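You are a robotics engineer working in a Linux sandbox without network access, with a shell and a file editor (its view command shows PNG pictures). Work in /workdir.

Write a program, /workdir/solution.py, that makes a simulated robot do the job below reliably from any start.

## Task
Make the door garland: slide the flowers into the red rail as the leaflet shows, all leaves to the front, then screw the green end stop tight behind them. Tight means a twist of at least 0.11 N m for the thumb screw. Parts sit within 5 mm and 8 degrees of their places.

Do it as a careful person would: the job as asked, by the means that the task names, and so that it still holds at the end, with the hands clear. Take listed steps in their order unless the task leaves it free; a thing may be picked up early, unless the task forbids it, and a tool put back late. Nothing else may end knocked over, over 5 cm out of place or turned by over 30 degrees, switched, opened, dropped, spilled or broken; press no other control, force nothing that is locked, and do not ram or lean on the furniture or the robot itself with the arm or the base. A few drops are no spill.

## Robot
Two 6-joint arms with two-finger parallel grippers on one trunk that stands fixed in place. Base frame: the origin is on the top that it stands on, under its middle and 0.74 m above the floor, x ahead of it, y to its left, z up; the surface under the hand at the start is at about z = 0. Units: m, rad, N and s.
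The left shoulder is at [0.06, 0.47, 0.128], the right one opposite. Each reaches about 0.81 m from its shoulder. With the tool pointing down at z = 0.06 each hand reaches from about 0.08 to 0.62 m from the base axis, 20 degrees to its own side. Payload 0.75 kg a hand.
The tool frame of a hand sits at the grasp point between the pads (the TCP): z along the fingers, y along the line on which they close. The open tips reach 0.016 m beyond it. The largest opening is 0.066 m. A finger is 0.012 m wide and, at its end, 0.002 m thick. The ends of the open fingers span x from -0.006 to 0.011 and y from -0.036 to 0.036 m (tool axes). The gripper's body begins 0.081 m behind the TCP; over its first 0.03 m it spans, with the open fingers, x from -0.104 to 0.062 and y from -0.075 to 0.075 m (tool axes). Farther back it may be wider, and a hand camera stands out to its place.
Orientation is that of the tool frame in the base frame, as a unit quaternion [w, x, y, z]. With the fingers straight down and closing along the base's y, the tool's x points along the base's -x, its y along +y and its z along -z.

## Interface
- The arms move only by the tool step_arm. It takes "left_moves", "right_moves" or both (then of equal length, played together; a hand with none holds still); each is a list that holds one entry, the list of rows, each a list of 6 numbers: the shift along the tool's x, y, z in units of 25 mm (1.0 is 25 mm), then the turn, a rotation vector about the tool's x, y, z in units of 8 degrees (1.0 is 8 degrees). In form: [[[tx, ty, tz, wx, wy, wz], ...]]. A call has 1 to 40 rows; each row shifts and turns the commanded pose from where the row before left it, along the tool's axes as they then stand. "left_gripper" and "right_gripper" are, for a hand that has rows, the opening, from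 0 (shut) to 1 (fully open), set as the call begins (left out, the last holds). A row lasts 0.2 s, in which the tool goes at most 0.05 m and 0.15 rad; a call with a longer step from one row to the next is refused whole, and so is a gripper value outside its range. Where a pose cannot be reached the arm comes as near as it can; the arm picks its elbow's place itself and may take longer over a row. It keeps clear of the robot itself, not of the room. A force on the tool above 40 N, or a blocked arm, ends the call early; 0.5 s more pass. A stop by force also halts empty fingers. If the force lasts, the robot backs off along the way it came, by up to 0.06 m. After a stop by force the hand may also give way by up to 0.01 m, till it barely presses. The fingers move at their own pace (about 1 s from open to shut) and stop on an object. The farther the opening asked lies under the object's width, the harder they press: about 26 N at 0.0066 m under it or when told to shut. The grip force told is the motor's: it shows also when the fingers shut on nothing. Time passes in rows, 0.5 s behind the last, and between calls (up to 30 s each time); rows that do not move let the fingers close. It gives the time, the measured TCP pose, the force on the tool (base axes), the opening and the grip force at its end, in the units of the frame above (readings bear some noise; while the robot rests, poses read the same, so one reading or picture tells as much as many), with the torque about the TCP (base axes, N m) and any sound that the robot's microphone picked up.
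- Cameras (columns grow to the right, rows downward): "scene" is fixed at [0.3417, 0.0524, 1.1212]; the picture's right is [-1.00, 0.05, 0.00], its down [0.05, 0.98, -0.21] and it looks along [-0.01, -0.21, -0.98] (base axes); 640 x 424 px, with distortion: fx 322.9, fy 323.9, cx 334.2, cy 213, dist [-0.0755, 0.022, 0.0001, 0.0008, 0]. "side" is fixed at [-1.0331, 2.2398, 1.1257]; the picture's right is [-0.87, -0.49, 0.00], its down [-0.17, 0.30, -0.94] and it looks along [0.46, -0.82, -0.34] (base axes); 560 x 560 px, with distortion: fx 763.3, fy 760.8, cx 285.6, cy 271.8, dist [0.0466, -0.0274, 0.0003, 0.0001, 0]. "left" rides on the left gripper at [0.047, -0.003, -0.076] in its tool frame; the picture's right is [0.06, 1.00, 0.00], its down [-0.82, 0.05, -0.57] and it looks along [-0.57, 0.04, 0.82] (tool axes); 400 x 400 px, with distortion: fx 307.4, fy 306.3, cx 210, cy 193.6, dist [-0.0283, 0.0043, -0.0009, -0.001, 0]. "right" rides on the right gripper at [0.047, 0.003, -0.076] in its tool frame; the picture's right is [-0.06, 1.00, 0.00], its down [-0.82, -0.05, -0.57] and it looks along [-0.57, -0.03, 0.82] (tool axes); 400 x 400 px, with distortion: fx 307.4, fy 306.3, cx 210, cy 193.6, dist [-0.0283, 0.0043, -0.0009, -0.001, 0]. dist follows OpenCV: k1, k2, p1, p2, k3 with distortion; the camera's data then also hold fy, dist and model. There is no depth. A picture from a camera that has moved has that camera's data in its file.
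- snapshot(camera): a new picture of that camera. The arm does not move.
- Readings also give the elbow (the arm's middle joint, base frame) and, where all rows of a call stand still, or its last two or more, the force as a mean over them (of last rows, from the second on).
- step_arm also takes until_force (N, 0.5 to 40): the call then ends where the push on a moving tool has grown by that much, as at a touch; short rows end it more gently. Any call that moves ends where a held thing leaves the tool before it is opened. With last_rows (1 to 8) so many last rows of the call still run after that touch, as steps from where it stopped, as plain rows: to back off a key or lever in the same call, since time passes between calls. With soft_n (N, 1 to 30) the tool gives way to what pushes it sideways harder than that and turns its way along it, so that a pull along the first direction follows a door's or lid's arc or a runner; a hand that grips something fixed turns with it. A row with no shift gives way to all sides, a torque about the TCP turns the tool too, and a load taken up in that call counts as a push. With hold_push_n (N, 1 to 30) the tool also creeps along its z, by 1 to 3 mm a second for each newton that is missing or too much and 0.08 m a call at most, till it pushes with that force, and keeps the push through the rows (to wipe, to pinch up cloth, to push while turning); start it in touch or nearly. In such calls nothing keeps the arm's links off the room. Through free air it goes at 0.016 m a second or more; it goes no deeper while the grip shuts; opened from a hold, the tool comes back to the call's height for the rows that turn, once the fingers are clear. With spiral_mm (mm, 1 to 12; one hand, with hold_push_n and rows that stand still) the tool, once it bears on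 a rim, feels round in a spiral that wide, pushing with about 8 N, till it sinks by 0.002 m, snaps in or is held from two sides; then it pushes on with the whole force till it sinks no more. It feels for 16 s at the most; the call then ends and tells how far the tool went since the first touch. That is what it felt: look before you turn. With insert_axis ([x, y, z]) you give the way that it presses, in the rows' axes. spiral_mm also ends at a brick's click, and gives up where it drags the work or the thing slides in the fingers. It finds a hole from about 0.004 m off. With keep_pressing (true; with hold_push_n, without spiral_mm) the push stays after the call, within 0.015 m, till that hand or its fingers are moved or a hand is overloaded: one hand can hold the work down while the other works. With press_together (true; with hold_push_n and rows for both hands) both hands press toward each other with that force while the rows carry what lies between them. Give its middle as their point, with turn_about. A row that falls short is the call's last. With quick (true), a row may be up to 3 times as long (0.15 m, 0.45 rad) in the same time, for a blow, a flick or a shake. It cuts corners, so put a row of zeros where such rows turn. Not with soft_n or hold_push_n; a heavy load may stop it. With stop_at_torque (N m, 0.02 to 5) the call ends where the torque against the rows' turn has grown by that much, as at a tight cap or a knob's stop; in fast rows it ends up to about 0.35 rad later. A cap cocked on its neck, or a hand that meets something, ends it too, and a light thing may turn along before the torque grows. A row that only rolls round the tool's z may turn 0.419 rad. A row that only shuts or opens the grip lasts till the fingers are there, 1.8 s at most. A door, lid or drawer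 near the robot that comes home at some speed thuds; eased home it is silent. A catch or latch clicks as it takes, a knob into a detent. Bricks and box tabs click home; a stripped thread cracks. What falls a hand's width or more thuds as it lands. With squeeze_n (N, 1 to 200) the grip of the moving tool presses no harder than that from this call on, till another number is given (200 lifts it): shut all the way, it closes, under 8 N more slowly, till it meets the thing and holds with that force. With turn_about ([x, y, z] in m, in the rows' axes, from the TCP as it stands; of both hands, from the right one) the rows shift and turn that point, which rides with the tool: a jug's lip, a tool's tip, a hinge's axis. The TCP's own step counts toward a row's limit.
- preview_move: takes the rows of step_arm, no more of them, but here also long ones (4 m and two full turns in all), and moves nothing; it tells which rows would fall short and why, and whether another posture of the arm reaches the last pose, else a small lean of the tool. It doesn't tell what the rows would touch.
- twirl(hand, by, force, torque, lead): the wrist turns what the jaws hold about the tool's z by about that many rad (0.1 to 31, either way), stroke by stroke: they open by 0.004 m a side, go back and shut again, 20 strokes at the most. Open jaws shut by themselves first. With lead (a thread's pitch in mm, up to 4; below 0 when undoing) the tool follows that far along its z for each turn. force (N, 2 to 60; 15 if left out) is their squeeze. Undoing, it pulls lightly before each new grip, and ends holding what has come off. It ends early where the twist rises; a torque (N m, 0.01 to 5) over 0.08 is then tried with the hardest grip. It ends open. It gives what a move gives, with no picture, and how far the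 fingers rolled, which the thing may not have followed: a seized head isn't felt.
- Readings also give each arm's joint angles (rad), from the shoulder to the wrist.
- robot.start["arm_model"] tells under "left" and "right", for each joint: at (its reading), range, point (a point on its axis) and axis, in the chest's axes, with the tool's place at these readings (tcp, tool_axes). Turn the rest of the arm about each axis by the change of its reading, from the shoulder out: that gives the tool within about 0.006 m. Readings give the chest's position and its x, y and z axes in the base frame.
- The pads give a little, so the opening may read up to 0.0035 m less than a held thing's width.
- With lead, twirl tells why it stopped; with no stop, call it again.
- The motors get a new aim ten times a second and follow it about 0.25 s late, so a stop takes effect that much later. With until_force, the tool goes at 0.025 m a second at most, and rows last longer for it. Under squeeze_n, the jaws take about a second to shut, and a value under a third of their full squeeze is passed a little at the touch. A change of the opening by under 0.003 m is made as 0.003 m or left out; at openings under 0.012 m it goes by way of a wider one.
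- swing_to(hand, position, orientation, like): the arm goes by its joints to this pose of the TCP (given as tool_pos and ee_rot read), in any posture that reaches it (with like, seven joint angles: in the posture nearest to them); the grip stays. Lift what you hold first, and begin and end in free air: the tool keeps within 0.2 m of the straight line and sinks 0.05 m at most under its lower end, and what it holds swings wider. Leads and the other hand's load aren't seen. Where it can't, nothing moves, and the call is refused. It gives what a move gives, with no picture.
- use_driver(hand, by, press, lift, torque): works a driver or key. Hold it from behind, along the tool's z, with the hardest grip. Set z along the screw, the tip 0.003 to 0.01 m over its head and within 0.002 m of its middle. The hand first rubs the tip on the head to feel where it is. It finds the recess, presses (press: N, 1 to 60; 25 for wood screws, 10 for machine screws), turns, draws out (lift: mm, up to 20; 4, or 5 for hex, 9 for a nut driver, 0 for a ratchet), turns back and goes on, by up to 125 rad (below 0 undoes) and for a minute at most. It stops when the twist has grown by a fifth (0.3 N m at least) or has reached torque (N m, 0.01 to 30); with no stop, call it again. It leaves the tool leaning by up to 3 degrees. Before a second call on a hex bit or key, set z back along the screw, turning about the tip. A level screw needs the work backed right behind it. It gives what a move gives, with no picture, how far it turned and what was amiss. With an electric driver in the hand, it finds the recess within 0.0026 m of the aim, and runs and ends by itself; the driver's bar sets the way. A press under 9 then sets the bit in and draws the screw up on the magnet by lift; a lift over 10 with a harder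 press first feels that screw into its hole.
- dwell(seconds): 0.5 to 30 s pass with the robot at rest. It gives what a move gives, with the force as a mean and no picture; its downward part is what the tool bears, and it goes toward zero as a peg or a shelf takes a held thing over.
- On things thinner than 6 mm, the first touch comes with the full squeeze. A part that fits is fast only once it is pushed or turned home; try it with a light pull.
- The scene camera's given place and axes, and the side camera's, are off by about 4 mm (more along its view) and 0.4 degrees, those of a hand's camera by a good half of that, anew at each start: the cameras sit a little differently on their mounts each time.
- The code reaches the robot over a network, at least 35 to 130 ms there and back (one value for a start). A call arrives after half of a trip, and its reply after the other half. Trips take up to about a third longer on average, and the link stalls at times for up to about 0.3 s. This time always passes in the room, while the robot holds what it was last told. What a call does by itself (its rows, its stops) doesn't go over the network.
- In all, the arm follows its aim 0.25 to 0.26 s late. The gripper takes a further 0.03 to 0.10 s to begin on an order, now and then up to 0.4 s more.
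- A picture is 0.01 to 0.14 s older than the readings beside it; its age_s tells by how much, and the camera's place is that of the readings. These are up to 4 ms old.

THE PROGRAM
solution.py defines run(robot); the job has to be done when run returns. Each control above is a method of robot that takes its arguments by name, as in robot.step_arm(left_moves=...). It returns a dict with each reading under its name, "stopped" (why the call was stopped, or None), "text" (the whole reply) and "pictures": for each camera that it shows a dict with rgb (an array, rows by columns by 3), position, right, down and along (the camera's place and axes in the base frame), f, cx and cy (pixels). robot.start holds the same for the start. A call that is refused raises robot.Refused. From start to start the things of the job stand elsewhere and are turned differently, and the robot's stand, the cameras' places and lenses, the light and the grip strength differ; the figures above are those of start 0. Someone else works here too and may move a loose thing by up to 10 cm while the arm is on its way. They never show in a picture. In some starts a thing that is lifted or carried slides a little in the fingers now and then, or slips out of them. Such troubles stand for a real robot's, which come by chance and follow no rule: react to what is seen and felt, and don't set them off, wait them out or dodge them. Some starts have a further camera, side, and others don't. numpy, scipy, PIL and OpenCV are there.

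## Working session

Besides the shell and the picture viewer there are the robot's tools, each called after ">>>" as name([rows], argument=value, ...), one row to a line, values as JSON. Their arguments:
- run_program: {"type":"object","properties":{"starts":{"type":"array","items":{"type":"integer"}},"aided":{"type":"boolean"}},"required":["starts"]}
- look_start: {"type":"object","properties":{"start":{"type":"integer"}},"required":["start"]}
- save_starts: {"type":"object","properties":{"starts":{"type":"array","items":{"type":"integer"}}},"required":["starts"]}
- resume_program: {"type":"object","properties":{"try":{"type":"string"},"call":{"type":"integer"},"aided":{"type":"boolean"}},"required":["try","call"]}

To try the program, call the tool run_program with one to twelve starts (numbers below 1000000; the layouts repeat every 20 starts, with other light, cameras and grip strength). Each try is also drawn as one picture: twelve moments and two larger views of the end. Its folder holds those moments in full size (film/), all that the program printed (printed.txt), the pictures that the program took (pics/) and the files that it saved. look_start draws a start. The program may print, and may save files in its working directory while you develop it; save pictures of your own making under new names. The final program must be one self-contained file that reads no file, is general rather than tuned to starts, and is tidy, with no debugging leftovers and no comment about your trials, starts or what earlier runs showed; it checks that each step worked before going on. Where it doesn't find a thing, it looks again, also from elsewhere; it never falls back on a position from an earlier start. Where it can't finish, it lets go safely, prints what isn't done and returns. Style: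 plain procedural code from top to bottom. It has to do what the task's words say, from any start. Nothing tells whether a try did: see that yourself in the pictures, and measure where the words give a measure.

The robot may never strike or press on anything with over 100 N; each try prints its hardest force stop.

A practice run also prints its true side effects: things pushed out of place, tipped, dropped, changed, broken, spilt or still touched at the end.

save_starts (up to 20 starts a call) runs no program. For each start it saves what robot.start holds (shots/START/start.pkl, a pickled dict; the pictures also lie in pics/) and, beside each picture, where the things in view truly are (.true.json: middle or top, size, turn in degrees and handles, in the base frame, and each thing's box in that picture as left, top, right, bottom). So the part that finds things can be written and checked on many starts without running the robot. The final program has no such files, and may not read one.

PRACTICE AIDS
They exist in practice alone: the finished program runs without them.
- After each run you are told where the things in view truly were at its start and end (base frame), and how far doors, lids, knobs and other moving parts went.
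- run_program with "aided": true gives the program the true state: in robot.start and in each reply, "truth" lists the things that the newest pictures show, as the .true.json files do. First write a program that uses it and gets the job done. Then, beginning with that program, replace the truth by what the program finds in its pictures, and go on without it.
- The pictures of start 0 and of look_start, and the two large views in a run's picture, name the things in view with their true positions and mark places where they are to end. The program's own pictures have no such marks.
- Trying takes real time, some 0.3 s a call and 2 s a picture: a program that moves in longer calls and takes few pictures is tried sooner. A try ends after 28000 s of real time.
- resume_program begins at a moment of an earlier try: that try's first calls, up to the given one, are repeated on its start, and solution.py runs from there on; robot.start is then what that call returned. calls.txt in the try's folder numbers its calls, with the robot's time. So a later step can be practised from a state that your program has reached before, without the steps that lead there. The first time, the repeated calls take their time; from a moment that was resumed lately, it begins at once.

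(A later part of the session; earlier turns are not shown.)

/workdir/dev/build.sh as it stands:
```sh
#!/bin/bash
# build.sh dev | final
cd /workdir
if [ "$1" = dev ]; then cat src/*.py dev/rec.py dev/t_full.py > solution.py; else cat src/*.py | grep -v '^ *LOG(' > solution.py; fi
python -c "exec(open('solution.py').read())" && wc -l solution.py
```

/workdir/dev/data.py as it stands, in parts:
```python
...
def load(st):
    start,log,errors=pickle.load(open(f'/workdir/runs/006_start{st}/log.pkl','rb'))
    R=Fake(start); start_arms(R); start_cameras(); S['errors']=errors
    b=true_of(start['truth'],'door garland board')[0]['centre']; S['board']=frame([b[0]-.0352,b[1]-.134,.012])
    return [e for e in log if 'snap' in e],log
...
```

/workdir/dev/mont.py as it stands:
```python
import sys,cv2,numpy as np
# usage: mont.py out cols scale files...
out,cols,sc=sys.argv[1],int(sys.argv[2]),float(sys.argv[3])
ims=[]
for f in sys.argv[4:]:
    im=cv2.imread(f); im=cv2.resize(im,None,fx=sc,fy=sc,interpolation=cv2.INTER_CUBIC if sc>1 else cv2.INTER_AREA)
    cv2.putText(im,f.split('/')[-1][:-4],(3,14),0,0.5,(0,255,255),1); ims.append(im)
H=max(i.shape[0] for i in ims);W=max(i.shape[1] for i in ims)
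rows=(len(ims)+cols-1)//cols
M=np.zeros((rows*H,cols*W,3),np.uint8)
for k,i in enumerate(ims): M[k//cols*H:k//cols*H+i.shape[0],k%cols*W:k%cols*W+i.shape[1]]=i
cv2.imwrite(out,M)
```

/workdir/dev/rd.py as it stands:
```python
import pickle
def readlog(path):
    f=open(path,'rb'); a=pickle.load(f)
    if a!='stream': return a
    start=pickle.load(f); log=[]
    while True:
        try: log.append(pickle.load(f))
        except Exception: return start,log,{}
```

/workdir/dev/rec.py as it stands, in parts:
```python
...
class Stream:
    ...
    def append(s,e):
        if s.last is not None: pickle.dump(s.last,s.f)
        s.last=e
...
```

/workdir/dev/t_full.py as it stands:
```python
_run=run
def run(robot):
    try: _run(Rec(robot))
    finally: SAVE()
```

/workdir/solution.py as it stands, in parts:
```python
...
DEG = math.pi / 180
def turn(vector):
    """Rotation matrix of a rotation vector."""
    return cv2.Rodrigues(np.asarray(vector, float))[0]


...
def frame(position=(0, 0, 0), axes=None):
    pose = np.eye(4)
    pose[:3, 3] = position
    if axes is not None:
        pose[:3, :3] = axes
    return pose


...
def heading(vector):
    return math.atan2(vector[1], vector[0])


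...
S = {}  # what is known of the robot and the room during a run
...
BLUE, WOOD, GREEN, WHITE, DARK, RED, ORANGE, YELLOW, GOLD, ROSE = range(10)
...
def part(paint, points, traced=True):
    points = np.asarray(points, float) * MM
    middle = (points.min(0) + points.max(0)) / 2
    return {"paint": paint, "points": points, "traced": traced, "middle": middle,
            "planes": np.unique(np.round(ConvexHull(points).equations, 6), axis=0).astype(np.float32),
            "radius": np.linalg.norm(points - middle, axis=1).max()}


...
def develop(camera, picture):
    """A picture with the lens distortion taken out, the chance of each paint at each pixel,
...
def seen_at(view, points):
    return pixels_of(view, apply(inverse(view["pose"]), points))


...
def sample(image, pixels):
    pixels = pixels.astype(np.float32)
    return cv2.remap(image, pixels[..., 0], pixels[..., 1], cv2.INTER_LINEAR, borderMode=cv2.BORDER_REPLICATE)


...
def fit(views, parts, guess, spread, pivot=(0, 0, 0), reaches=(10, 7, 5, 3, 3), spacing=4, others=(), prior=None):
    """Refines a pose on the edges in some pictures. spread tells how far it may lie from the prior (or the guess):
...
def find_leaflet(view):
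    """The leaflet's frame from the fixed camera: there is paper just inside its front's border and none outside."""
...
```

View /workdir/v/m.png

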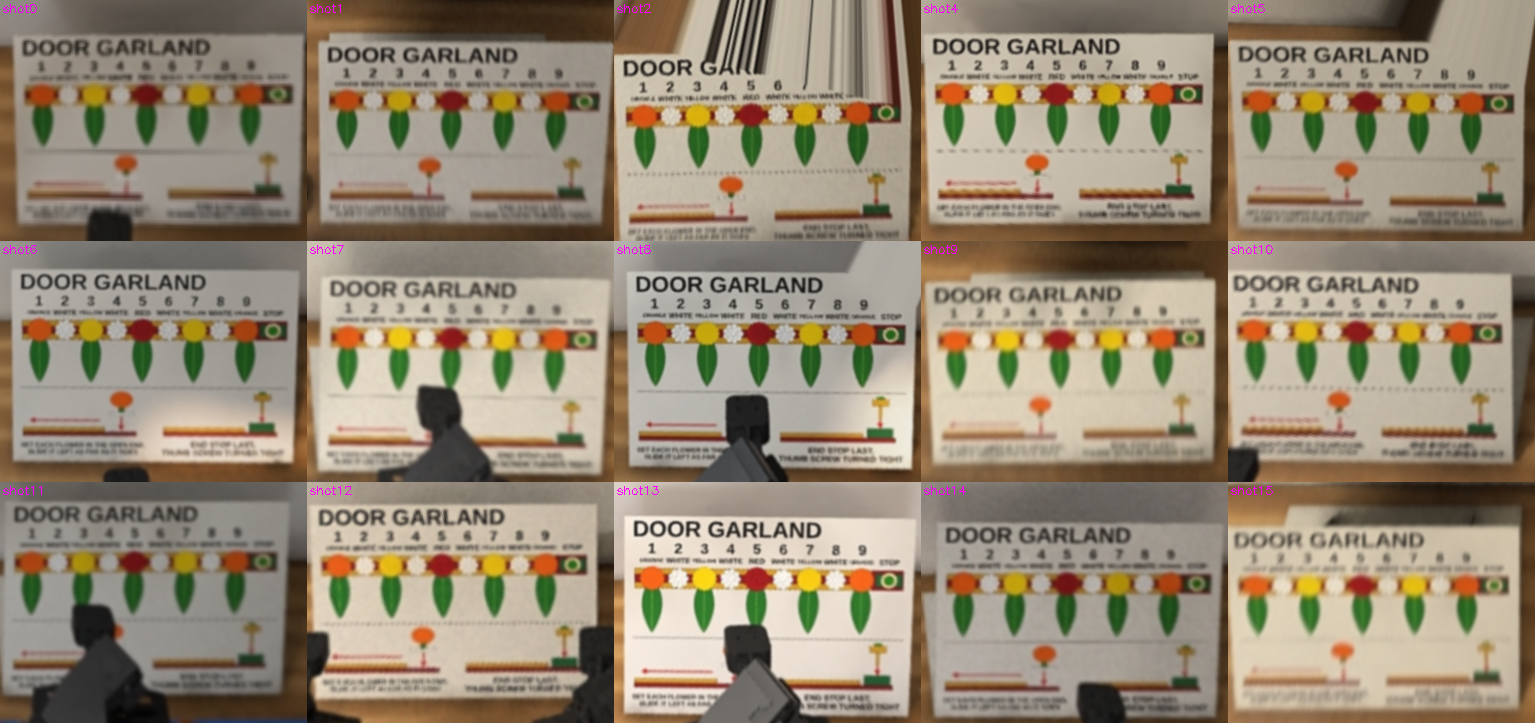

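```bash
cd /workdir && cat > dev/leaf3.py <<'E'
import pickle,glob,sys
exec(open('/workdir/solution.py').read())
D=pickle.load(open('/workdir/dev/leafs.pkl','rb'))
T={int(n[4:]):t for n,p,t in D if n.startswith('shot')}
def new(view,apex):
    k=(97+apex)/265
    paper = cv2.morphologyEx((view["paints"][WHITE] > 0.5).astype(np.float32), cv2.MORPH_CLOSE, np.ones((5, 5)))
    paper = cv2.GaussianBlur(paper, (0, 0), 1)
    along, up = np.linspace(-0.19, 0.19, 16), np.linspace(0.01, 0.11, 8)
    inside = [(-0.097+k*0.012, y, 0.012) for y in along] + [(-0.097 + k * z, y, z) for y in (-0.2, 0.2) for z in up]
    outside = [(-0.106, y, 0.0) for y in along] + [(-0.1 + k * z, y, z) for y in (-0.222, 0.222) for z in up]
    places = np.array([(x, y, 0) for x in np.arange(0.48, 0.72, 0.005) for y in np.arange(-0.2, 0.2, 0.005)])
    def contrast(yaw):
        within, beyond = (sample(paper, seen_at(view, places[:, None] + points @ turn(yaw * Z).T)).mean(1)
                          for points in (np.array(inside), np.array(outside)))
        return (within - beyond).max(), frame(places[(within - beyond).argmax()], turn(yaw * Z))
    c,pose = max((contrast(yaw) for yaw in np.arange(-20, 21, 2) * DEG), key=lambda entry: entry[0])
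    P=[part(WHITE, [(x, y, z) for y in (-210, 210) for x, z in ((-97, 0), (97, 0), (apex, 265))])]
    r=fit([view], P, pose, [0.005, 0.005, 1e-5, 1e-5, 1e-5, 0.03], reaches=(3, 2, 2))
    return r[0],c,r[1]
def err(pose,t): return f"{(pose[0,3]-t['centre'][0])*1e3:5.0f}{(pose[1,3]-t['centre'][1])*1e3:5.0f}{heading(pose[:3,0])/DEG-t['yaw']-90:5.1f}"
for n,p,t in D:
    t=t or T[int(n[-2:].lstrip('t'))%20]
    if not t: continue
    S.update(wood={})
    v=develop('scene',p)
    a,c,f=new(v,55)
    print(f'{n:12}',err(find_leaflet(v),t),'|',err(a,t),f'{c:.2f} {f:.2f}')
E
python dev/leaf3.py
```

```text
018_start41    -13    4  2.7 |   -11   -3  2.5 0.93 0.50
018_start42      7   -1  0.1 |     7   -5  0.1 0.99 0.58
018_start44      6    5  0.0 |     6    5 -0.1 1.00 0.58
018_start45     -3    7 -0.4 |    -3    9 -0.4 0.96 0.93
018_start46      6    5 -0.3 |     6    4 -0.3 0.99 0.98
018_start47     12  -10 -0.7 |    12   -3 -0.6 0.99 0.61
018_start48      1   -1 -0.9 |     1   -2 -1.0 0.98 0.59
018_start49     -6   -5  0.1 |    -6   -3  0.1 1.00 1.00
018_start50      1    5  0.6 |     1    6  0.6 1.00 0.59
018_start51     14   10  0.4 |    14    9  0.3 1.00 0.53
018_start52     -5    9  0.6 |    -5    8  0.6 1.00 0.55
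shot0            4   -8  0.1 |     4   -6  0.0 0.92 0.57
shot1           -4   -1  3.7 |    -7   -1  2.6 0.86 0.51
shot2          -16    5  0.6 |   -16    5  0.6 1.00 0.87
shot4            5    8  0.1 |     4    6  0.1 1.00 0.59
shot5           -2    0 -0.4 |    -1    4 -0.8 1.00 0.86
shot6            9   -0 -0.3 |     8    1 -0.3 0.99 0.54
shot7          -15    6  2.6 |   -15    4  2.1 0.81 0.40
shot8            1   -2 -0.5 |     1   -6 -0.5 0.87 0.38
shot9            5    4  0.3 |     5    3  0.4 0.99 0.96
shot10           8   -1 -0.7 |     8   13 -0.3 0.86 0.52
shot11          22   16  0.4 |    21   16  0.4 0.75 0.36
shot12          16   -8  0.3 |    16   -2  0.3 0.70 0.32
shot13          -7    9 -0.7 |    -7    4 -0.7 0.80 0.46
shot14         -10   11 -0.1 |   -10    3 -0.0 0.81 0.50
shot15           1    5  0.0 |     1    8  0.1 0.98 0.95
shot16           5    6 -0.3 |     5    6 -0.2 0.83 0.57
shot17          -0   10  3.7 |    -1   13  2.5 0.66 0.21
shot18          10    0 -0.2 |    10   -1 -0.3 0.79 0.42
shot19          12   20-16.7 |   -12   12 -2.3 0.65 0.41
```

```bash
cd /workdir && dev/build.sh final && grep -n "LOG\|truth\|open(" solution.py | head; mkdir -p bak/019 && cp src/*.py bak/019/ && cp solution.py bak/019/solution_final.py && md5sum solution.py
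```

```text
1958 solution.py
82ed709dcfabb63ac5bddda21d62f333  solution.py
```

>>> run_program(starts=[53,54,55,56,57,58,59,60,61,62,63,64], aided=false)

```text
start 53: the program ran to its end; ended at 1210 s after 710 calls; force stops 0; side effects: none; picture: runs/019_start53/film.png
truly, at the start (base frame, m): marigold slider middle [0.422, -0.168, 0.029], turned -90.0 degrees; jasmine slider middle [0.391, 0.27, 0.028], turned -164.0 degrees; marigold slider middle [0.415, -0.086, 0.029], turned 104.0 degrees; jasmine slider middle [0.376, -0.255, 0.028], turned -146.0 degrees; rose slider middle [0.422, 0.182, 0.029], turned -90.0 degrees; jasmine slider middle [0.243, -0.205, 0.028], turned 131.0 degrees; marigold slider middle [0.434, -0.392, 0.017], turned -88.0 degrees; jasmine slider middle [0.458, 0.035, 0.028], turned 73.0 degrees; marigold slider middle [0.541, -0.311, 0.017], turned 16.0 degrees; end stop middle [0.252, -0.306, 0.02], turned -115.0 degrees; thumb screw middle [0.333, -0.308, 0.04], turned 90.0 degrees; garland rail middle [0.324, 0.012, 0.019], turned -90.0 degrees; door garland board middle [0.353, -0.028, 0.017], turned -90.0 degrees; door garland leaflet middle [0.613, -0.029, 0.133], turned -92.0 degrees
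truly, at the end (base frame, m): marigold slider middle [0.285, 0.182, 0.035], turned -90.0 degrees; jasmine slider middle [0.317, -0.081, 0.034], turned -90.0 degrees; marigold slider middle [0.285, -0.044, 0.035], turned -90.0 degrees; jasmine slider middle [0.317, 0.069, 0.034], turned -90.0 degrees; rose slider middle [0.285, 0.031, 0.035], turned -90.0 degrees; jasmine slider middle [0.318, 0.144, 0.034], turned -90.0 degrees; marigold slider middle [0.285, 0.107, 0.035], turned -90.0 degrees; jasmine slider middle [0.318, -0.006, 0.034], turned -90.0 degrees; marigold slider middle [0.285, -0.119, 0.035], turned -91.0 degrees; end stop middle [0.317, -0.162, 0.025], turned -90.0 degrees; thumb screw middle [0.318, -0.162, 0.039], turned 73.0 degrees; silk kerchief middle [0.363, 0.459, 0.026], its own corners [[0.255, 0.44, 0.064], [0.275, 0.555, 0.0], [0.503, 0.421, 0.001], [0.413, 0.335, 0.036]], 27% lying open; red tape gun middle [0.362, 0.663, 0.029], turned 2.0 degrees; garland rail middle [0.324, 0.012, 0.019], turned -90.0 degrees; door garland board middle [0.353, -0.028, 0.017], turned -90.0 degrees
Looking again, since a thing is no longer where it was
The garland is made and its screw is tight.

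start 54: the program ran to its end; ended at 1098 s after 647 calls; force stops 0; side effects: none; picture: runs/019_start54/film.png
truly, at the start (base frame, m): marigold slider middle [0.205, -0.113, 0.029], turned -124.0 degrees; jasmine slider middle [0.451, 0.298, 0.028], turned -13.0 degrees; marigold slider middle [0.389, -0.123, 0.029], turned 173.0 degrees; jasmine slider middle [0.204, -0.212, 0.016], turned 115.0 degrees; rose slider middle [0.433, 0.191, 0.029], turned 100.0 degrees; jasmine slider middle [0.467, -0.167, 0.028], turned -172.0 degrees; marigold slider middle [0.304, -0.431, 0.017], turned -14.0 degrees; jasmine slider middle [0.436, 0.071, 0.028], turned 38.0 degrees; marigold slider middle [0.465, -0.399, 0.017], turned 37.0 degrees; end stop middle [0.263, -0.298, 0.02], turned -82.0 degrees; thumb screw middle [0.333, -0.308, 0.04], turned 90.0 degrees; garland rail middle [0.324, 0.012, 0.019], turned -90.0 degrees; door garland board middle [0.353, -0.028, 0.017], turned -90.0 degrees; door garland leaflet middle [0.609, -0.056, 0.133], turned -92.0 degrees
truly, at the end (base frame, m): marigold slider middle [0.286, 0.183, 0.035], turned -90.0 degrees; jasmine slider middle [0.318, -0.081, 0.034], turned 90.0 degrees; marigold slider middle [0.285, -0.042, 0.035], turned -92.0 degrees; jasmine slider middle [0.318, 0.145, 0.034], turned 90.0 degrees; rose slider middle [0.285, 0.033, 0.035], turned -90.0 degrees; jasmine slider middle [0.318, 0.07, 0.034], turned -90.0 degrees; marigold slider middle [0.286, 0.108, 0.035], turned -90.0 degrees; jasmine slider middle [0.318, -0.005, 0.034], turned -90.0 degrees; marigold slider middle [0.285, -0.118, 0.035], turned -90.0 degrees; end stop middle [0.318, -0.161, 0.025],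 turned -90.0 degrees; thumb screw middle [0.318, -0.161, 0.039], turned 111.0 degrees; silk kerchief middle [0.363, 0.459, 0.026], its own corners [[0.255, 0.44, 0.064], [0.275, 0.555, 0.0], [0.503, 0.421, 0.001], [0.413, 0.335, 0.036]], 27% lying open; red tape gun middle [0.362, 0.663, 0.029], turned 2.0 degrees; garland rail middle [0.324, 0.013, 0.019], turned -90.0 degrees; door garland board middle [0.353, -0.027, 0.017], turned -90.0 degrees
The garland is made and its screw is tight.

start 55: the program ran to its end; ended at 1178 s after 685 calls; force stops 0; side effects: none; picture: runs/019_start55/film.png
truly, at the start (base frame, m): marigold slider middle [0.235, -0.039, 0.029], turned -53.0 degrees; jasmine slider middle [0.528, 0.291, 0.016], turned 64.0 degrees; marigold slider middle [0.404, -0.042, 0.029], turned -177.0 degrees; jasmine slider middle [0.489, -0.382, 0.016], turned -128.0 degrees; rose slider middle [0.375, 0.267, 0.029], turned -88.0 degrees; jasmine slider middle [0.468, 0.213, 0.028], turned 85.0 degrees; marigold slider middle [0.422, -0.182, 0.029], turned 20.0 degrees; jasmine slider middle [0.423, 0.079, 0.028], turned -68.0 degrees; marigold slider middle [0.401, -0.389, 0.017], turned 81.0 degrees; end stop middle [0.263, -0.298, 0.02], turned -82.0 degrees; thumb screw middle [0.333, -0.308, 0.04], turned 90.0 degrees; garland rail middle [0.324, 0.012, 0.019], turned -90.0 degrees; door garland board middle [0.353, -0.028, 0.017], turned -90.0 degrees; door garland leaflet middle [0.626, -0.042, 0.133], turned -90.0 degrees; silk kerchief middle [0.362, 0.459, 0.026], its own corners [[0.254, 0.44, 0.064], [0.275, 0.555, 0.0], [0.502, 0.421, 0.001], [0.413, 0.335, 0.036]], 27% lying open
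truly, at the end (base frame, m): marigold slider middle [0.286, 0.182, 0.035], turned -90.0 degrees; jasmine slider middle [0.318, -0.081, 0.034], turned -92.0 degrees; marigold slider middle [0.285, -0.043, 0.035], turned -92.0 degrees; jasmine slider middle [0.319, 0.145, 0.034], turned 90.0 degrees; rose slider middle [0.286, 0.032, 0.035], turned -90.0 degrees; jasmine slider middle [0.318, -0.006, 0.034], turned 89.0 degrees; marigold slider middle [0.285, 0.107, 0.035], turned -90.0 degrees; jasmine slider middle [0.318, 0.069, 0.034], turned -90.0 degrees; marigold slider middle [0.285, -0.118, 0.035], turned -92.0 degrees; end stop middle [0.318, -0.162, 0.025], turned 91.0 degrees; thumb screw middle [0.318, -0.162, 0.039], turned 83.0 degrees; silk kerchief middle [0.362, 0.459, 0.026], its own corners [[0.254, 0.44, 0.064], [0.275, 0.555, 0.0], [0.502, 0.421, 0.001], [0.413, 0.335, 0.036]], 27% lying open; red tape gun middle [0.361, 0.663, 0.029], turned 2.0 degrees; garland rail middle [0.324, 0.012, 0.019], turned -90.0 degrees; door garland board middle [0.353, -0.028, 0.017], turned -90.0 degrees
The garland is made and its screw is tight.

start 56: the program ran to its end; ended at 1189 s after 673 calls; force stops 0; side effects: none; picture: runs/019_start56/film.png
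truly, at the start (base frame, m): marigold slider middle [0.552, -0.337, 0.017], turned 32.0 degrees; jasmine slider middle [0.505, 0.283, 0.016], turned 115.0 degrees; marigold slider middle [0.191, -0.122, 0.02], turned -89.0 degrees; jasmine slider middle [0.439, -0.342, 0.028], turned -111.0 degrees; rose slider middle [0.435, 0.001, 0.029], turned 58.0 degrees; jasmine slider middle [0.26, -0.185, 0.028], turned -120.0 degrees; marigold slider middle [0.19, -0.345, 0.017], turned 39.0 degrees; jasmine slider middle [0.469, -0.221, 0.028], turned -7.0 degrees; marigold slider middle [0.422, -0.098, 0.029], turned -90.0 degrees; end stop middle [0.263, -0.298, 0.02], turned -82.0 degrees; thumb screw middle [0.333, -0.308, 0.04], turned 90.0 degrees; garland rail middle [0.324, 0.012, 0.019], turned -90.0 degrees; door garland board middle [0.353, -0.028, 0.017], turned -90.0 degrees; door garland leaflet middle [0.618, -0.045, 0.133], turned -86.0 degrees
truly, at the end (base frame, m): marigold slider middle [0.285, -0.119, 0.035], turned -88.0 degrees; jasmine slider middle [0.318, -0.081, 0.034], turned 91.0 degrees; marigold slider middle [0.285, -0.044, 0.035], turned -89.0 degrees; jasmine slider middle [0.318, 0.07, 0.034], turned 90.0 degrees; rose slider middle [0.285, 0.032, 0.035], turned -90.0 degrees; jasmine slider middle [0.318, 0.146, 0.034], turned -90.0 degrees; marigold slider middle [0.285, 0.108, 0.035], turned -90.0 degrees; jasmine slider middle [0.318, -0.005, 0.034], turned -90.0 degrees; marigold slider middle [0.285, 0.183, 0.035], turned -90.0 degrees; end stop middle [0.318, -0.16, 0.025], turned -90.0 degrees; thumb screw middle [0.318, -0.161, 0.039], turned 68.0 degrees; silk kerchief middle [0.363, 0.459, 0.026], its own corners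 [[0.255, 0.44, 0.064], [0.275, 0.555, 0.0], [0.503, 0.421, 0.001], [0.413, 0.335, 0.036]], 27% lying open; red tape gun middle [0.362, 0.663, 0.029], turned 2.0 degrees; garland rail middle [0.324, 0.013, 0.019], turned -90.0 degrees; door garland board middle [0.353, -0.027, 0.017], turned -90.0 degrees
The garland is made and its screw is tight.

start 57: the program ran to its end; ended at 1194 s after 675 calls; force stops 0; side effects: none; picture: runs/019_start57/film.png
truly, at the start (base frame, m): marigold slider middle [0.177, -0.138, 0.029], turned -11.0 degrees; jasmine slider middle [0.416, 0.211, 0.028], turned -109.0 degrees; marigold slider middle [0.385, 0.047, 0.029], turned 99.0 degrees; jasmine slider middle [0.278, -0.389, 0.016], turned 105.0 degrees; rose slider middle [0.342, 0.184, 0.029], turned 9.0 degrees; jasmine slider middle [0.325, -0.253, 0.028], turned 77.0 degrees; marigold slider middle [0.463, -0.323, 0.018], turned -78.0 degrees; jasmine slider middle [0.405, -0.179, 0.028], turned -149.0 degrees; marigold slider middle [0.384, -0.099, 0.029], turned 111.0 degrees; end stop middle [0.202, -0.31, 0.02], turned 148.0 degrees; thumb screw middle [0.283, -0.308, 0.04], turned 90.0 degrees; garland rail middle [0.274, 0.012, 0.019], turned -90.0 degrees; door garland board middle [0.303, -0.028, 0.017], turned -90.0 degrees; door garland leaflet middle [0.562, -0.025, 0.133], turned -86.0 degrees
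truly, at the end (base frame, m): marigold slider middle [0.236, 0.182, 0.035], turned -90.0 degrees; jasmine slider middle [0.267, -0.081, 0.034], turned -90.0 degrees; marigold slider middle [0.235, -0.043, 0.035], turned -90.0 degrees; jasmine slider middle [0.268, 0.145, 0.034], turned 90.0 degrees; rose slider middle [0.235, 0.032, 0.035], turned -90.0 degrees; jasmine slider middle [0.268, -0.006, 0.034], turned 90.0 degrees; marigold slider middle [0.236, 0.107, 0.035], turned -90.0 degrees; jasmine slider middle [0.268, 0.069, 0.034], turned 90.0 degrees; marigold slider middle [0.235, -0.119, 0.035], turned -90.0 degrees; end stop middle [0.268, -0.162, 0.025], turned -90.0 degrees; thumb screw middle [0.268, -0.161, 0.039], turned 86.0 degrees; silk kerchief middle [0.312, 0.459, 0.026], its own corners [[0.204, 0.44, 0.064], [0.225, 0.555, 0.0], [0.452, 0.421, 0.001], [0.363, 0.335, 0.036]], 27% lying open; red tape gun middle [0.311, 0.663, 0.029], turned 2.0 degrees; garland rail middle [0.274, 0.013, 0.019], turned -90.0 degrees; door garland board middle [0.303, -0.027, 0.017], turned -90.0 degrees
Looking again, since a thing is no longer where it was
The garland is made and its screw is tight.

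start 58: the program ran to its end; ended at 1499 s after 828 calls; force stops 0; side effects: none; picture: runs/019_start58/film.png
truly, at the start (base frame, m): marigold slider middle [0.188, -0.18, 0.02], turned -103.0 degrees; jasmine slider middle [0.391, 0.319, 0.014], turned 178.0 degrees; marigold slider middle [0.43, 0.011, 0.029], turned -102.0 degrees; jasmine slider middle [0.529, -0.308, 0.016], turned 33.0 degrees; rose slider middle [0.428, 0.135, 0.029], turned 17.0 degrees; jasmine slider middle [0.376, -0.438, 0.016], turned -55.0 degrees; marigold slider middle [0.422, -0.238, 0.029], turned -90.0 degrees; jasmine slider middle [0.507, 0.23, 0.014], turned 83.0 degrees; marigold slider middle [0.422, -0.098, 0.029], turned -90.0 degrees; end stop middle [0.248, -0.28, 0.02], turned 155.0 degrees; thumb screw middle [0.322, -0.259, 0.025], turned -95.0 degrees; garland rail middle [0.324, 0.012, 0.019], turned -90.0 degrees; door garland board middle [0.353, -0.028, 0.017], turned -90.0 degrees; door garland leaflet middle [0.615, -0.019, 0.133], turned -94.0 degrees
truly, at the end (base frame, m): marigold slider middle [0.285, 0.183, 0.035], turned -90.0 degrees; jasmine slider middle [0.317, -0.005, 0.034], turned -90.0 degrees; marigold slider middle [0.285, -0.042, 0.035], turned -90.0 degrees; jasmine slider middle [0.318, 0.146, 0.034], turned -90.0 degrees; rose slider middle [0.285, 0.033, 0.035], turned -90.0 degrees; jasmine slider middle [0.318, 0.07, 0.034], turned 90.0 degrees; marigold slider middle [0.285, 0.108, 0.035], turned -90.0 degrees; jasmine slider middle [0.317, -0.08, 0.034], turned 90.0 degrees; marigold slider middle [0.285, -0.117, 0.035], turned -91.0 degrees; end stop middle [0.317, -0.162, 0.025], turned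 -91.0 degrees; thumb screw middle [0.317, -0.161, 0.039], turned 116.0 degrees; silk kerchief middle [0.362, 0.459, 0.024], its own corners [[0.253, 0.441, 0.061], [0.275, 0.556, 0.0], [0.507, 0.429, 0.002], [0.402, 0.331, 0.039]], 28% lying open; red tape gun middle [0.361, 0.663, 0.029], turned 2.0 degrees; garland rail middle [0.324, 0.013, 0.019], turned -90.0 degrees; door garland board middle [0.353, -0.027, 0.017], turned -90.0 degrees
Looking again, since a thing is no longer where it was
The garland is made and its screw is tight.

start 59: the program ran to its end; ended at 1249 s after 718 calls; force stops 0; side effects: none; picture: runs/019_start59/film.png
truly, at the start (base frame, m): marigold slider middle [0.52, -0.326, 0.017], turned 6.0 degrees; jasmine slider middle [0.524, 0.229, 0.016], turned -37.0 degrees; marigold slider middle [0.395, 0.03, 0.029], turned 171.0 degrees; jasmine slider middle [0.409, -0.178, 0.028], turned 139.0 degrees; rose slider middle [0.378, 0.278, 0.029], turned -83.0 degrees; jasmine slider middle [0.376, -0.257, 0.028], turned 92.0 degrees; marigold slider middle [0.174, -0.125, 0.01], turned -16.0 degrees; jasmine slider middle [0.502, 0.291, 0.016], turned 131.0 degrees; marigold slider middle [0.425, -0.061, 0.029], turned -93.0 degrees; end stop middle [0.263, -0.298, 0.02], turned -82.0 degrees; thumb screw middle [0.333, -0.308, 0.04], turned 90.0 degrees; garland rail middle [0.324, 0.012, 0.019], turned -90.0 degrees; door garland board middle [0.353, -0.028, 0.017], turned -90.0 degrees; door garland leaflet middle [0.609, -0.022, 0.133], turned -89.0 degrees; silk kerchief middle [0.362, 0.459, 0.026], its own corners [[0.254, 0.44, 0.064], [0.275, 0.555, 0.0], [0.502, 0.421, 0.001], [0.413, 0.335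, 0.036]], 27% lying open
truly, at the end (base frame, m): marigold slider middle [0.287, -0.118, 0.035], turned -90.0 degrees; jasmine slider middle [0.319, -0.005, 0.034], turned 90.0 degrees; marigold slider middle [0.286, 0.108, 0.035], turned -90.0 degrees; jasmine slider middle [0.319, 0.07, 0.034], turned 90.0 degrees; rose slider middle [0.286, 0.032, 0.035], turned -90.0 degrees; jasmine slider middle [0.318, 0.145, 0.034], turned 90.0 degrees; marigold slider middle [0.286, -0.043, 0.035], turned -90.0 degrees; jasmine slider middle [0.319, -0.08, 0.034], turned 90.0 degrees; marigold slider middle [0.286, 0.183, 0.035], turned -90.0 degrees; end stop middle [0.32, -0.16, 0.025], turned -90.0 degrees; thumb screw middle [0.32, -0.161, 0.039], turned 104.0 degrees; silk kerchief middle [0.362, 0.459, 0.026], its own corners [[0.254, 0.44, 0.064], [0.275, 0.555, 0.0], [0.502, 0.421, 0.001], [0.413, 0.335, 0.036]], 27% lying open; red tape gun middle [0.361, 0.663, 0.029], turned 2.0 degrees; garland rail middle [0.325, 0.013, 0.019], turned -90.0 degrees; door garland board middle [0.354, -0.027, 0.017], turned -90.0 degrees
The garland is made and its screw is tight.

start 60: the program ran to its end; ended at 1279 s after 753 calls; force stops 0; side effects: none; picture: runs/019_start60/film.png
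truly, at the start (base frame, m): marigold slider middle [0.176, -0.293, 0.017], turned -148.0 degrees; jasmine slider middle [0.506, 0.307, 0.014], turned 132.0 degrees; marigold slider middle [0.422, 0.042, 0.029], turned -90.0 degrees; jasmine slider middle [0.443, -0.117, 0.028], turned -91.0 degrees; rose slider middle [0.422, 0.182, 0.029], turned -90.0 degrees; jasmine slider middle [0.247, -0.039, 0.028], turned -91.0 degrees; marigold slider middle [0.457, -0.415, 0.017], turned -7.0 degrees; jasmine slider middle [0.462, 0.1, 0.028], turned -55.0 degrees; marigold slider middle [0.38, -0.126, 0.029], turned -1.0 degrees; end stop middle [0.263, -0.298, 0.02], turned -82.0 degrees; thumb screw middle [0.34, -0.279, 0.025], turned 151.0 degrees; red tape gun middle [0.362, 0.663, 0.029], turned 2.0 degrees; silk kerchief middle [0.363, 0.459, 0.026], its own corners [[0.255, 0.44, 0.064], [0.275, 0.555, 0.0], [0.503, 0.421, 0.001], [0.413, 0.335, 0.036]], 27% lying open; door garland board middle [0.353, -0.028, 0.017], turned -90.0 degrees; brown carton right top flap middle [0.42, 0.864, 0.004], turned to -0.0 degrees (shut 90.0, open 0.0); brown carton back top flap middle [0.424, 0.894, 0.011], turned to 0.0 degrees (shut 90.0, open 0.0)
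truly, at the end (base frame, m): marigold slider middle [0.285, 0.182, 0.035], turned -90.0 degrees; jasmine slider middle [0.317, -0.081, 0.034], turned -90.0 degrees; marigold slider middle [0.284, -0.043, 0.035], turned -90.0 degrees; jasmine slider middle [0.317, 0.069, 0.034], turned 90.0 degrees; rose slider middle [0.284, 0.032, 0.035], turned -90.0 degrees; jasmine slider middle [0.318, 0.145, 0.034], turned 90.0 degrees; marigold slider middle [0.285, 0.107, 0.035], turned -90.0 degrees; jasmine slider middle [0.317, -0.006, 0.034], turned -90.0 degrees; marigold slider middle [0.285, -0.119, 0.035], turned -90.0 degrees; end stop middle [0.317, -0.163, 0.025], turned -90.0 degrees; thumb screw middle [0.317, -0.162, 0.039], turned -160.0 degrees; silk kerchief middle [0.363, 0.459, 0.026], its own corners [[0.255, 0.44, 0.064], [0.275, 0.555, 0.0], [0.503, 0.421, 0.001], [0.413, 0.335, 0.036]], 27% lying open; red tape gun middle [0.362, 0.663, 0.029], turned 2.0 degrees; garland rail middle [0.324, 0.012, 0.019], turned -90.0 degrees; door garland board middle [0.353, -0.028, 0.017], turned -90.0 degrees
truly, parts that move: brown carton right top flap turns from 90 (shut) to 0 (open) degrees: -0 at the start, -0 to -0 on the way, -0 at the end; brown carton back top flap turns from 90 (shut) to 0 (open) degrees: 0 at the start, 0 to 0 on the way, 0 at the end
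Looking again, since the right arm was stopped: stopped in row 6 (right hand): the held thing left the tool; the commanded pose is now the measured one
The garland is made and its screw is tight.

start 61: the program ran to its end; ended at 1366 s after 800 calls; force stops 0; side effects: none; picture: runs/019_start61/film.png
truly, at the start (base frame, m): marigold slider middle [0.326, -0.414, 0.01], turned 87.0 degrees; jasmine slider middle [0.383, 0.246, 0.028], turned -42.0 degrees; marigold slider middle [0.422, 0.042, 0.029], turned -90.0 degrees; jasmine slider middle [0.448, -0.394, 0.016], turned 162.0 degrees; rose slider middle [0.542, 0.244, 0.017], turned 132.0 degrees; jasmine slider middle [0.507, -0.3, 0.016], turned 51.0 degrees; marigold slider middle [0.268, -0.096, 0.029], turned -179.0 degrees; jasmine slider middle [0.387, 0.117, 0.028], turned 63.0 degrees; marigold slider middle [0.442, -0.216, 0.029], turned 6.0 degrees; end stop middle [0.263, -0.298, 0.02], turned -82.0 degrees; thumb screw middle [0.333, -0.308, 0.04], turned 90.0 degrees; garland rail middle [0.324, 0.012, 0.019], turned -90.0 degrees; door garland board middle [0.353, -0.028, 0.017], turned -90.0 degrees; door garland leaflet middle [0.598, -0.028, 0.133], turned -90.0 degrees; silk kerchief middle [0.362, 0.459, 0.026], its own corners [[0.254, 0.44, 0.064], [0.275, 0.555, 0.0], [0.502, 0.421, 0.001], [0.413, 0.335, 0.036]], 27% lying open
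truly, at the end (base frame, m): marigold slider middle [0.286, -0.118, 0.035], turned -90.0 degrees; jasmine slider middle [0.319, -0.08, 0.034], turned 90.0 degrees; marigold slider middle [0.286, -0.042, 0.035], turned -90.0 degrees; jasmine slider middle [0.317, 0.146, 0.034], turned 90.0 degrees; rose slider middle [0.285, 0.033, 0.035], turned -90.0 degrees; jasmine slider middle [0.318, 0.071, 0.034], turned -90.0 degrees; marigold slider middle [0.285, 0.108, 0.035], turned -90.0 degrees; jasmine slider middle [0.319, -0.005, 0.034], turned 90.0 degrees; marigold slider middle [0.285, 0.183, 0.035], turned -90.0 degrees; end stop middle [0.319, -0.16, 0.025], turned 89.0 degrees; thumb screw middle [0.319, -0.161, 0.039], turned 72.0 degrees; silk kerchief middle [0.362, 0.459, 0.026], its own corners [[0.254, 0.44, 0.064], [0.275, 0.555, 0.0], [0.502, 0.421, 0.001], [0.413, 0.335, 0.036]], 27% lying open; red tape gun middle [0.361, 0.663, 0.029], turned 2.0 degrees; garland rail middle [0.325, 0.013, 0.019], turned -90.0 degrees; door garland board middle [0.353, -0.027, 0.017], turned -90.0 degrees
The garland is made and its screw is tight.

start 62: the program ran to its end; ended at 1465 s after 841 calls; force stops 0; side effects: none; picture: runs/019_start62/film.png
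truly, at the start (base frame, m): marigold slider middle [0.413, -0.279, 0.029], turned 129.0 degrees; jasmine slider middle [0.428, 0.286, 0.028], turned 37.0 degrees; marigold slider middle [0.436, 0.001, 0.029], turned 25.0 degrees; jasmine slider middle [0.27, -0.382, 0.014], turned 139.0 degrees; rose slider middle [0.575, 0.252, 0.017], turned 104.0 degrees; jasmine slider middle [0.39, 0.118, 0.028], turned 172.0 degrees; marigold slider middle [0.252, -0.133, 0.029], turned -165.0 degrees; jasmine slider middle [0.365, 0.242, 0.028], turned -10.0 degrees; marigold slider middle [0.414, -0.163, 0.029], turned 35.0 degrees; end stop middle [0.263, -0.298, 0.02], turned -82.0 degrees; thumb screw middle [0.318, -0.28, 0.025], turned 164.0 degrees; garland rail middle [0.324, 0.012, 0.019], turned -90.0 degrees; door garland board middle [0.353, -0.028, 0.017], turned -90.0 degrees; door garland leaflet middle [0.611, -0.053, 0.133], turned -90.0 degrees
truly, at the end (base frame, m): marigold slider middle [0.284, 0.182, 0.035], turned -90.0 degrees; jasmine slider middle [0.317, -0.007, 0.034], turned -90.0 degrees; marigold slider middle [0.285, -0.044, 0.035], turned -91.0 degrees; jasmine slider middle [0.317, -0.082, 0.034], turned 90.0 degrees; rose slider middle [0.284, 0.031, 0.035], turned -90.0 degrees; jasmine slider middle [0.317, 0.144, 0.034], turned 90.0 degrees; marigold slider middle [0.284, 0.106, 0.035], turned -90.0 degrees; jasmine slider middle [0.317, 0.069, 0.034], turned 90.0 degrees; marigold slider middle [0.285, -0.12, 0.035], turned -91.0 degrees; end stop middle [0.318, -0.163, 0.025], turned -90.0 degrees; thumb screw middle [0.317, -0.163, 0.039], turned -36.0 degrees; silk kerchief middle [0.363, 0.459, 0.026], its own corners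 [[0.255, 0.44, 0.064], [0.275, 0.555, 0.0], [0.503, 0.421, 0.001], [0.413, 0.335, 0.036]], 27% lying open; garland rail middle [0.324, 0.012, 0.019], turned -90.0 degrees; red tape gun middle [0.362, 0.663, 0.029], turned 2.0 degrees
Looking again, since a thing is no longer where it was
The garland is made and its screw is tight.

start 63: the program ran to its end; ended at 1220 s after 738 calls; force stops 0; side effects: none; picture: runs/019_start63/film.png
truly, at the start (base frame, m): marigold slider middle [0.196, -0.328, 0.017], turned 172.0 degrees; jasmine slider middle [0.348, 0.245, 0.028], turned -114.0 degrees; marigold slider middle [0.539, -0.3, 0.017], turned 45.0 degrees; jasmine slider middle [0.198, -0.189, 0.014], turned 54.0 degrees; rose slider middle [0.422, 0.182, 0.029], turned -90.0 degrees; jasmine slider middle [0.435, 0.264, 0.028], turned 45.0 degrees; marigold slider middle [0.375, -0.417, 0.017], turned -68.0 degrees; jasmine slider middle [0.396, 0.109, 0.028], turned -132.0 degrees; marigold slider middle [0.418, -0.083, 0.029], turned -74.0 degrees; end stop middle [0.263, -0.298, 0.02], turned -82.0 degrees; thumb screw middle [0.309, -0.313, 0.024], turned 176.0 degrees; garland rail middle [0.324, 0.012, 0.019], turned -90.0 degrees; door garland board middle [0.353, -0.028, 0.017], turned -90.0 degrees; door garland leaflet middle [0.607, -0.015, 0.133], turned -91.0 degrees
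truly, at the end (base frame, m): marigold slider middle [0.285, 0.182, 0.035], turned -90.0 degrees; jasmine slider middle [0.318, 0.07, 0.034], turned 90.0 degrees; marigold slider middle [0.285, -0.043, 0.035], turned -90.0 degrees; jasmine slider middle [0.318, -0.081, 0.034], turned 90.0 degrees; rose slider middle [0.285, 0.032, 0.035], turned -90.0 degrees; jasmine slider middle [0.318, -0.006, 0.034], turned -90.0 degrees; marigold slider middle [0.285, 0.107, 0.035], turned -90.0 degrees; jasmine slider middle [0.318, 0.145, 0.034], turned -90.0 degrees; marigold slider middle [0.285, -0.118, 0.035], turned -90.0 degrees; end stop middle [0.318, -0.162, 0.025], turned -90.0 degrees; thumb screw middle [0.319, -0.162, 0.039], turned 86.0 degrees; silk kerchief middle [0.362, 0.459, 0.026], its own corners [[0.254, 0.44, 0.064], [0.275, 0.555, 0.0], [0.502, 0.421, 0.001], [0.413, 0.335, 0.036]], 27% lying open; red tape gun middle [0.361, 0.663, 0.029], turned 2.0 degrees; door garland board middle [0.353, -0.027, 0.017], turned -90.0 degrees; garland rail middle [0.325, 0.012, 0.019], turned -90.0 degrees
The garland is made and its screw is tight.

start 64: the program ran to its end; ended at 1273 s after 713 calls; force stops 0; side effects: none; picture: runs/019_start64/film.png
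truly, at the start (base frame, m): marigold slider middle [0.454, -0.039, 0.029], turned 16.0 degrees; jasmine slider middle [0.443, 0.289, 0.028], turned -32.0 degrees; marigold slider middle [0.398, 0.086, 0.029], turned 171.0 degrees; jasmine slider middle [0.508, -0.324, 0.014], turned 48.0 degrees; rose slider middle [0.43, 0.189, 0.029], turned -80.0 degrees; jasmine slider middle [0.247, -0.029, 0.028], turned 153.0 degrees; marigold slider middle [0.422, -0.238, 0.029], turned -90.0 degrees; jasmine slider middle [0.531, 0.315, 0.016], turned 6.0 degrees; marigold slider middle [0.222, -0.16, 0.029], turned -4.0 degrees; end stop middle [0.286, -0.286, 0.02], turned -100.0 degrees; thumb screw middle [0.333, -0.308, 0.04], turned 90.0 degrees; garland rail middle [0.324, 0.012, 0.019], turned -90.0 degrees; door garland board middle [0.353, -0.028, 0.017], turned -90.0 degrees; door garland leaflet middle [0.621, -0.045, 0.133], turned -93.0 degrees; silk kerchief middle [0.362, 0.459, 0.026], its own corners [[0.254, 0.44, 0.064], [0.275, 0.555, 0.0], [0.502, 0.421, 0.001], [0.413, 0.335, 0.036]], 27% lying open
truly, at the end (base frame, m): marigold slider middle [0.286, -0.119, 0.035], turned -89.0 degrees; jasmine slider middle [0.317, 0.07, 0.034], turned -90.0 degrees; marigold slider middle [0.285, -0.044, 0.035], turned -89.0 degrees; jasmine slider middle [0.318, -0.081, 0.034], turned -89.0 degrees; rose slider middle [0.285, 0.032, 0.035], turned -89.0 degrees; jasmine slider middle [0.317, 0.145, 0.034], turned 90.0 degrees; marigold slider middle [0.285, 0.107, 0.035], turned -90.0 degrees; jasmine slider middle [0.318, -0.006, 0.034], turned 91.0 degrees; marigold slider middle [0.284, 0.183, 0.035], turned -90.0 degrees; end stop middle [0.318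, -0.161, 0.025], turned -90.0 degrees; thumb screw middle [0.318, -0.162, 0.039], turned 78.0 degrees; silk kerchief middle [0.362, 0.459, 0.026], its own corners [[0.254, 0.44, 0.064], [0.275, 0.555, 0.0], [0.502, 0.421, 0.001], [0.413, 0.335, 0.036]], 27% lying open; red tape gun middle [0.361, 0.663, 0.029], turned 2.0 degrees; garland rail middle [0.324, 0.013, 0.019], turned -90.0 degrees; door garland board middle [0.353, -0.027, 0.017], turned -90.0 degrees
The garland is made and its screw is tight.
```

View /workdir/runs/019_start60/film.png

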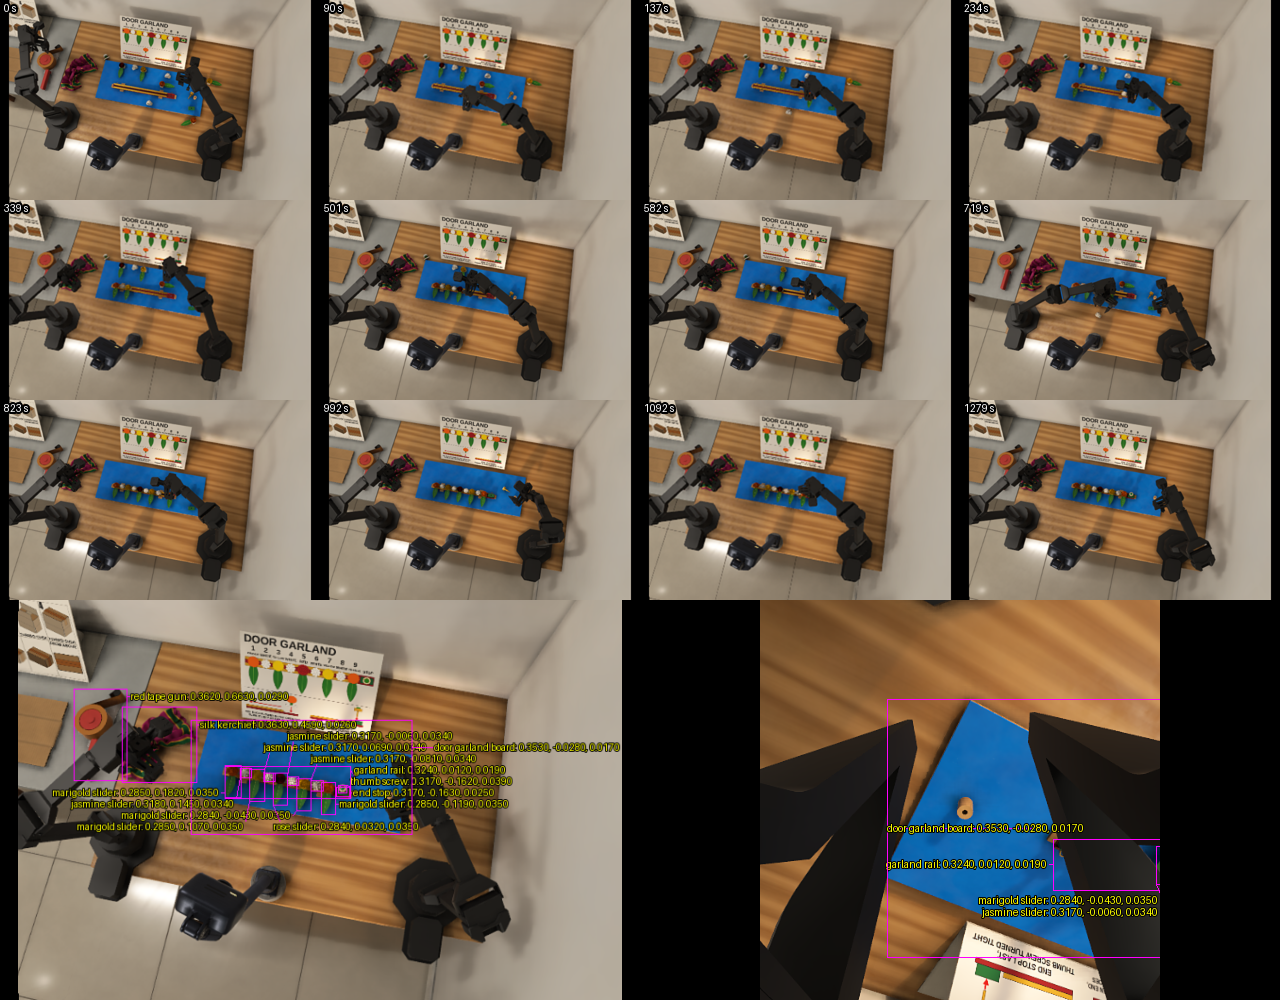

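```bash
cd /workdir; ls runs/019_start60; tail -14 runs/019_start60/calls.txt | cut -c1-330; grep -n "left the tool" runs/019_start60/calls.txt | cut -c1-300; for s in 53 54 55 56 57 58 59 60 61 62 63 64; do echo "$s $(grep -c stop_at_torque runs/019_start$s/calls.txt) $(grep -o 'torque grew[^;]*' runs/019_start$s/calls.txt | tr '\n' '|')"; done
```

```text
calls.txt
film
film.png
pics
printed.txt
solution.py
740 1257.1 s step_arm
741 1258.1 s step_arm
742 1259.1 s step_arm
743 1260.1 s step_arm
744 1261.9 s step_arm
745 1266.4 s step_arm
746 1267.8 s step_arm
747 1268.8 s step_arm
748 1270.5 s step_arm
749 1271.7 s step_arm
750 1273.1 s step_arm
751 1274.9 s step_arm
752 1276.3 s step_arm
753 1279.0 s step_arm
53 0 
54 0 
55 0 
56 0 
57 0 
58 0 
59 0 
60 0 
61 0 
62 0 
63 0 
64 0 
```

```bash
cd /workdir && cat > dev/tq.py <<'E'
exec(open('/workdir/dev/rd.py').read())
import glob,sys,numpy as np
for d in sorted(glob.glob('/workdir/runs/018*')):
    start,log,_=readlog(d+'/log.pkl'); out=[]; prev=None
    for e in log:
        if e['call']=='step_arm':
            a=e.get('args',e.get('kw',{}))
            if 'stop_at_torque' in a:
                out.append(f"{prev['right_wrist_torque'][2]:+.2f}>{e['out']['right_wrist_torque'][2]:+.2f}"+('S' if e['out']['stopped'] else '')+f"({e['out']['right_joint angles'][-1]-prev['right_joint angles'][-1]:.2f})")
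                last=e['out']['stopped']
            prev=e['out']
    print(d[-7:],len(out),' '.join(out[-4:]),'|',last[:110])
E
python dev/tq.py; ls runs/019_start60/pics | grep png | tr '\n' ' ' | sed 's/.png//g; s/_right/r/g; s/_left/l/g; s/_scene/s/g'
```

```text
start41 12 -0.01>+0.00(2.28) -0.07>+0.11(2.28) +0.03>+0.21(2.27) +0.02>-0.22S(0.27) | stopped in row 6 (right hand): the torque grew by the amount asked; the commanded pose is now the measured one
start42 13 -0.02>+0.09(2.28) -0.05>+0.13(2.27) -0.02>-0.21S(0.42) +0.02>-0.22S(0.04) | stopped in row 3 (right hand): the torque grew by the amount asked; the commanded pose is now the measured one
start43 12 +0.00>+0.11(2.28) -0.01>+0.03(2.29) +0.00>+0.10(2.27) +0.03>-0.16S(0.24) | stopped in row 5 (right hand): the torque grew by the amount asked; the commanded pose is now the measured one
start44 14 +0.04>+0.11(2.28) -0.08>-0.23S(0.67) -0.04>-0.25S(0.33) +0.03>-0.14S(0.12) | stopped in row 3 (right hand): the torque grew by the amount asked; the commanded pose is now the measured one
start45 13 +0.03>+0.03(2.28) -0.08>+0.16(2.27) +0.13>-0.12S(0.82) +0.03>-0.12S(0.05) | stopped in row 3 (right hand): the torque grew by the amount asked; the commanded pose is now the measured one
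start46 13 -0.05>-0.01(2.29) +0.07>+0.09(2.27) +0.00>-0.11S(0.45) -0.01>-0.18S(0.04) | stopped in row 3 (right hand): the torque grew by the amount asked; the commanded pose is now the measured one
start47 13 -0.05>+0.06(2.28) +0.02>+0.13(2.27) +0.00>-0.19S(0.43) +0.03>-0.20S(0.04) | stopped in row 3 (right hand): the torque grew by the amount asked; the commanded pose is now the measured one
start48 13 -0.01>+0.00(2.28) +0.00>+0.14(2.27) -0.02>-0.24S(0.58) +0.01>-0.23S(0.08) | stopped in row 3 (right hand): the torque grew by the amount asked; the commanded pose is now the measured one
start49 12 +0.02>+0.03(2.28) +0.01>+0.04(2.28) -0.01>+0.13(2.27) -0.04>-0.16S(0.21) | stopped in row 5 (right hand): the torque grew by the amount asked; the commanded pose is now the measured one
start50 14 +0.10>+0.06(2.28) +0.00>-0.20S(0.75) +0.00>-0.14S(0.30) -0.01>-0.29S(0.04) | stopped in row 3 (right hand): the torque grew by the amount asked; the commanded pose is now the measured one
start51 13 +0.02>+0.01(2.29) +0.05>+0.08(2.28) +0.03>-0.18S(0.58) -0.06>-0.12S(0.11) | stopped in row 3 (right hand): the torque grew by the amount asked; the commanded pose is now the measured one
start52 13 -0.05>+0.08(2.27) +0.02>+0.14(2.28) -0.01>-0.20S(0.41) +0.01>-0.31S(0.06) | stopped in row 3 (right hand): the torque grew by the amount asked; the commanded pose is now the measured one
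000l 000r 000s 000_side 003s 004s 006l 009l 011l 014l 016l 021r 023r 026r 028r 030r 033r 036r 038r 041r 054r 065r 066s 069r 082r 085r 097r 098s 112r 125r 126s 130r 142r 146r 157r 158s 168r 179r 180s 182r 191r 193r 204r 205s 213r 223r 224s 226r 236r 238r 246r 247s 256r 265r 266s 269l 283l 295l 296s 299r 306r 311r 316r 323r 324s 333r 345r 346s 349l 363l 370l 371s 374r 385r 390r 400r 401s 411r 419r 420s 422r 436r 441r 452r 453s 463r 471r 472s 475l 483l 495l 496s 499r 511r 513r 521r 522s 530r 538r 539s 541r 555r 557r 566r 567s 576r 577s 579r 590r 593r 601r 602s 603s 605r 620s 623l 625l 627l 629l 631l 634r 636r 638r 640r 642r 645r 647r 649r 651r 662r 670r 671s 673r 684r 687r 688r 694r 702r 703s 705s 
```

```bash
cd /workdir && P=runs/019_start60/pics; python dev/mont.py v/m.png 4 0.8 $P/605_right.png $P/636_right.png $P/647_right.png $P/651_right.png $P/662_right.png $P/684_right.png $P/694_right.png $P/702_right.png
```

```text
(no output)
```

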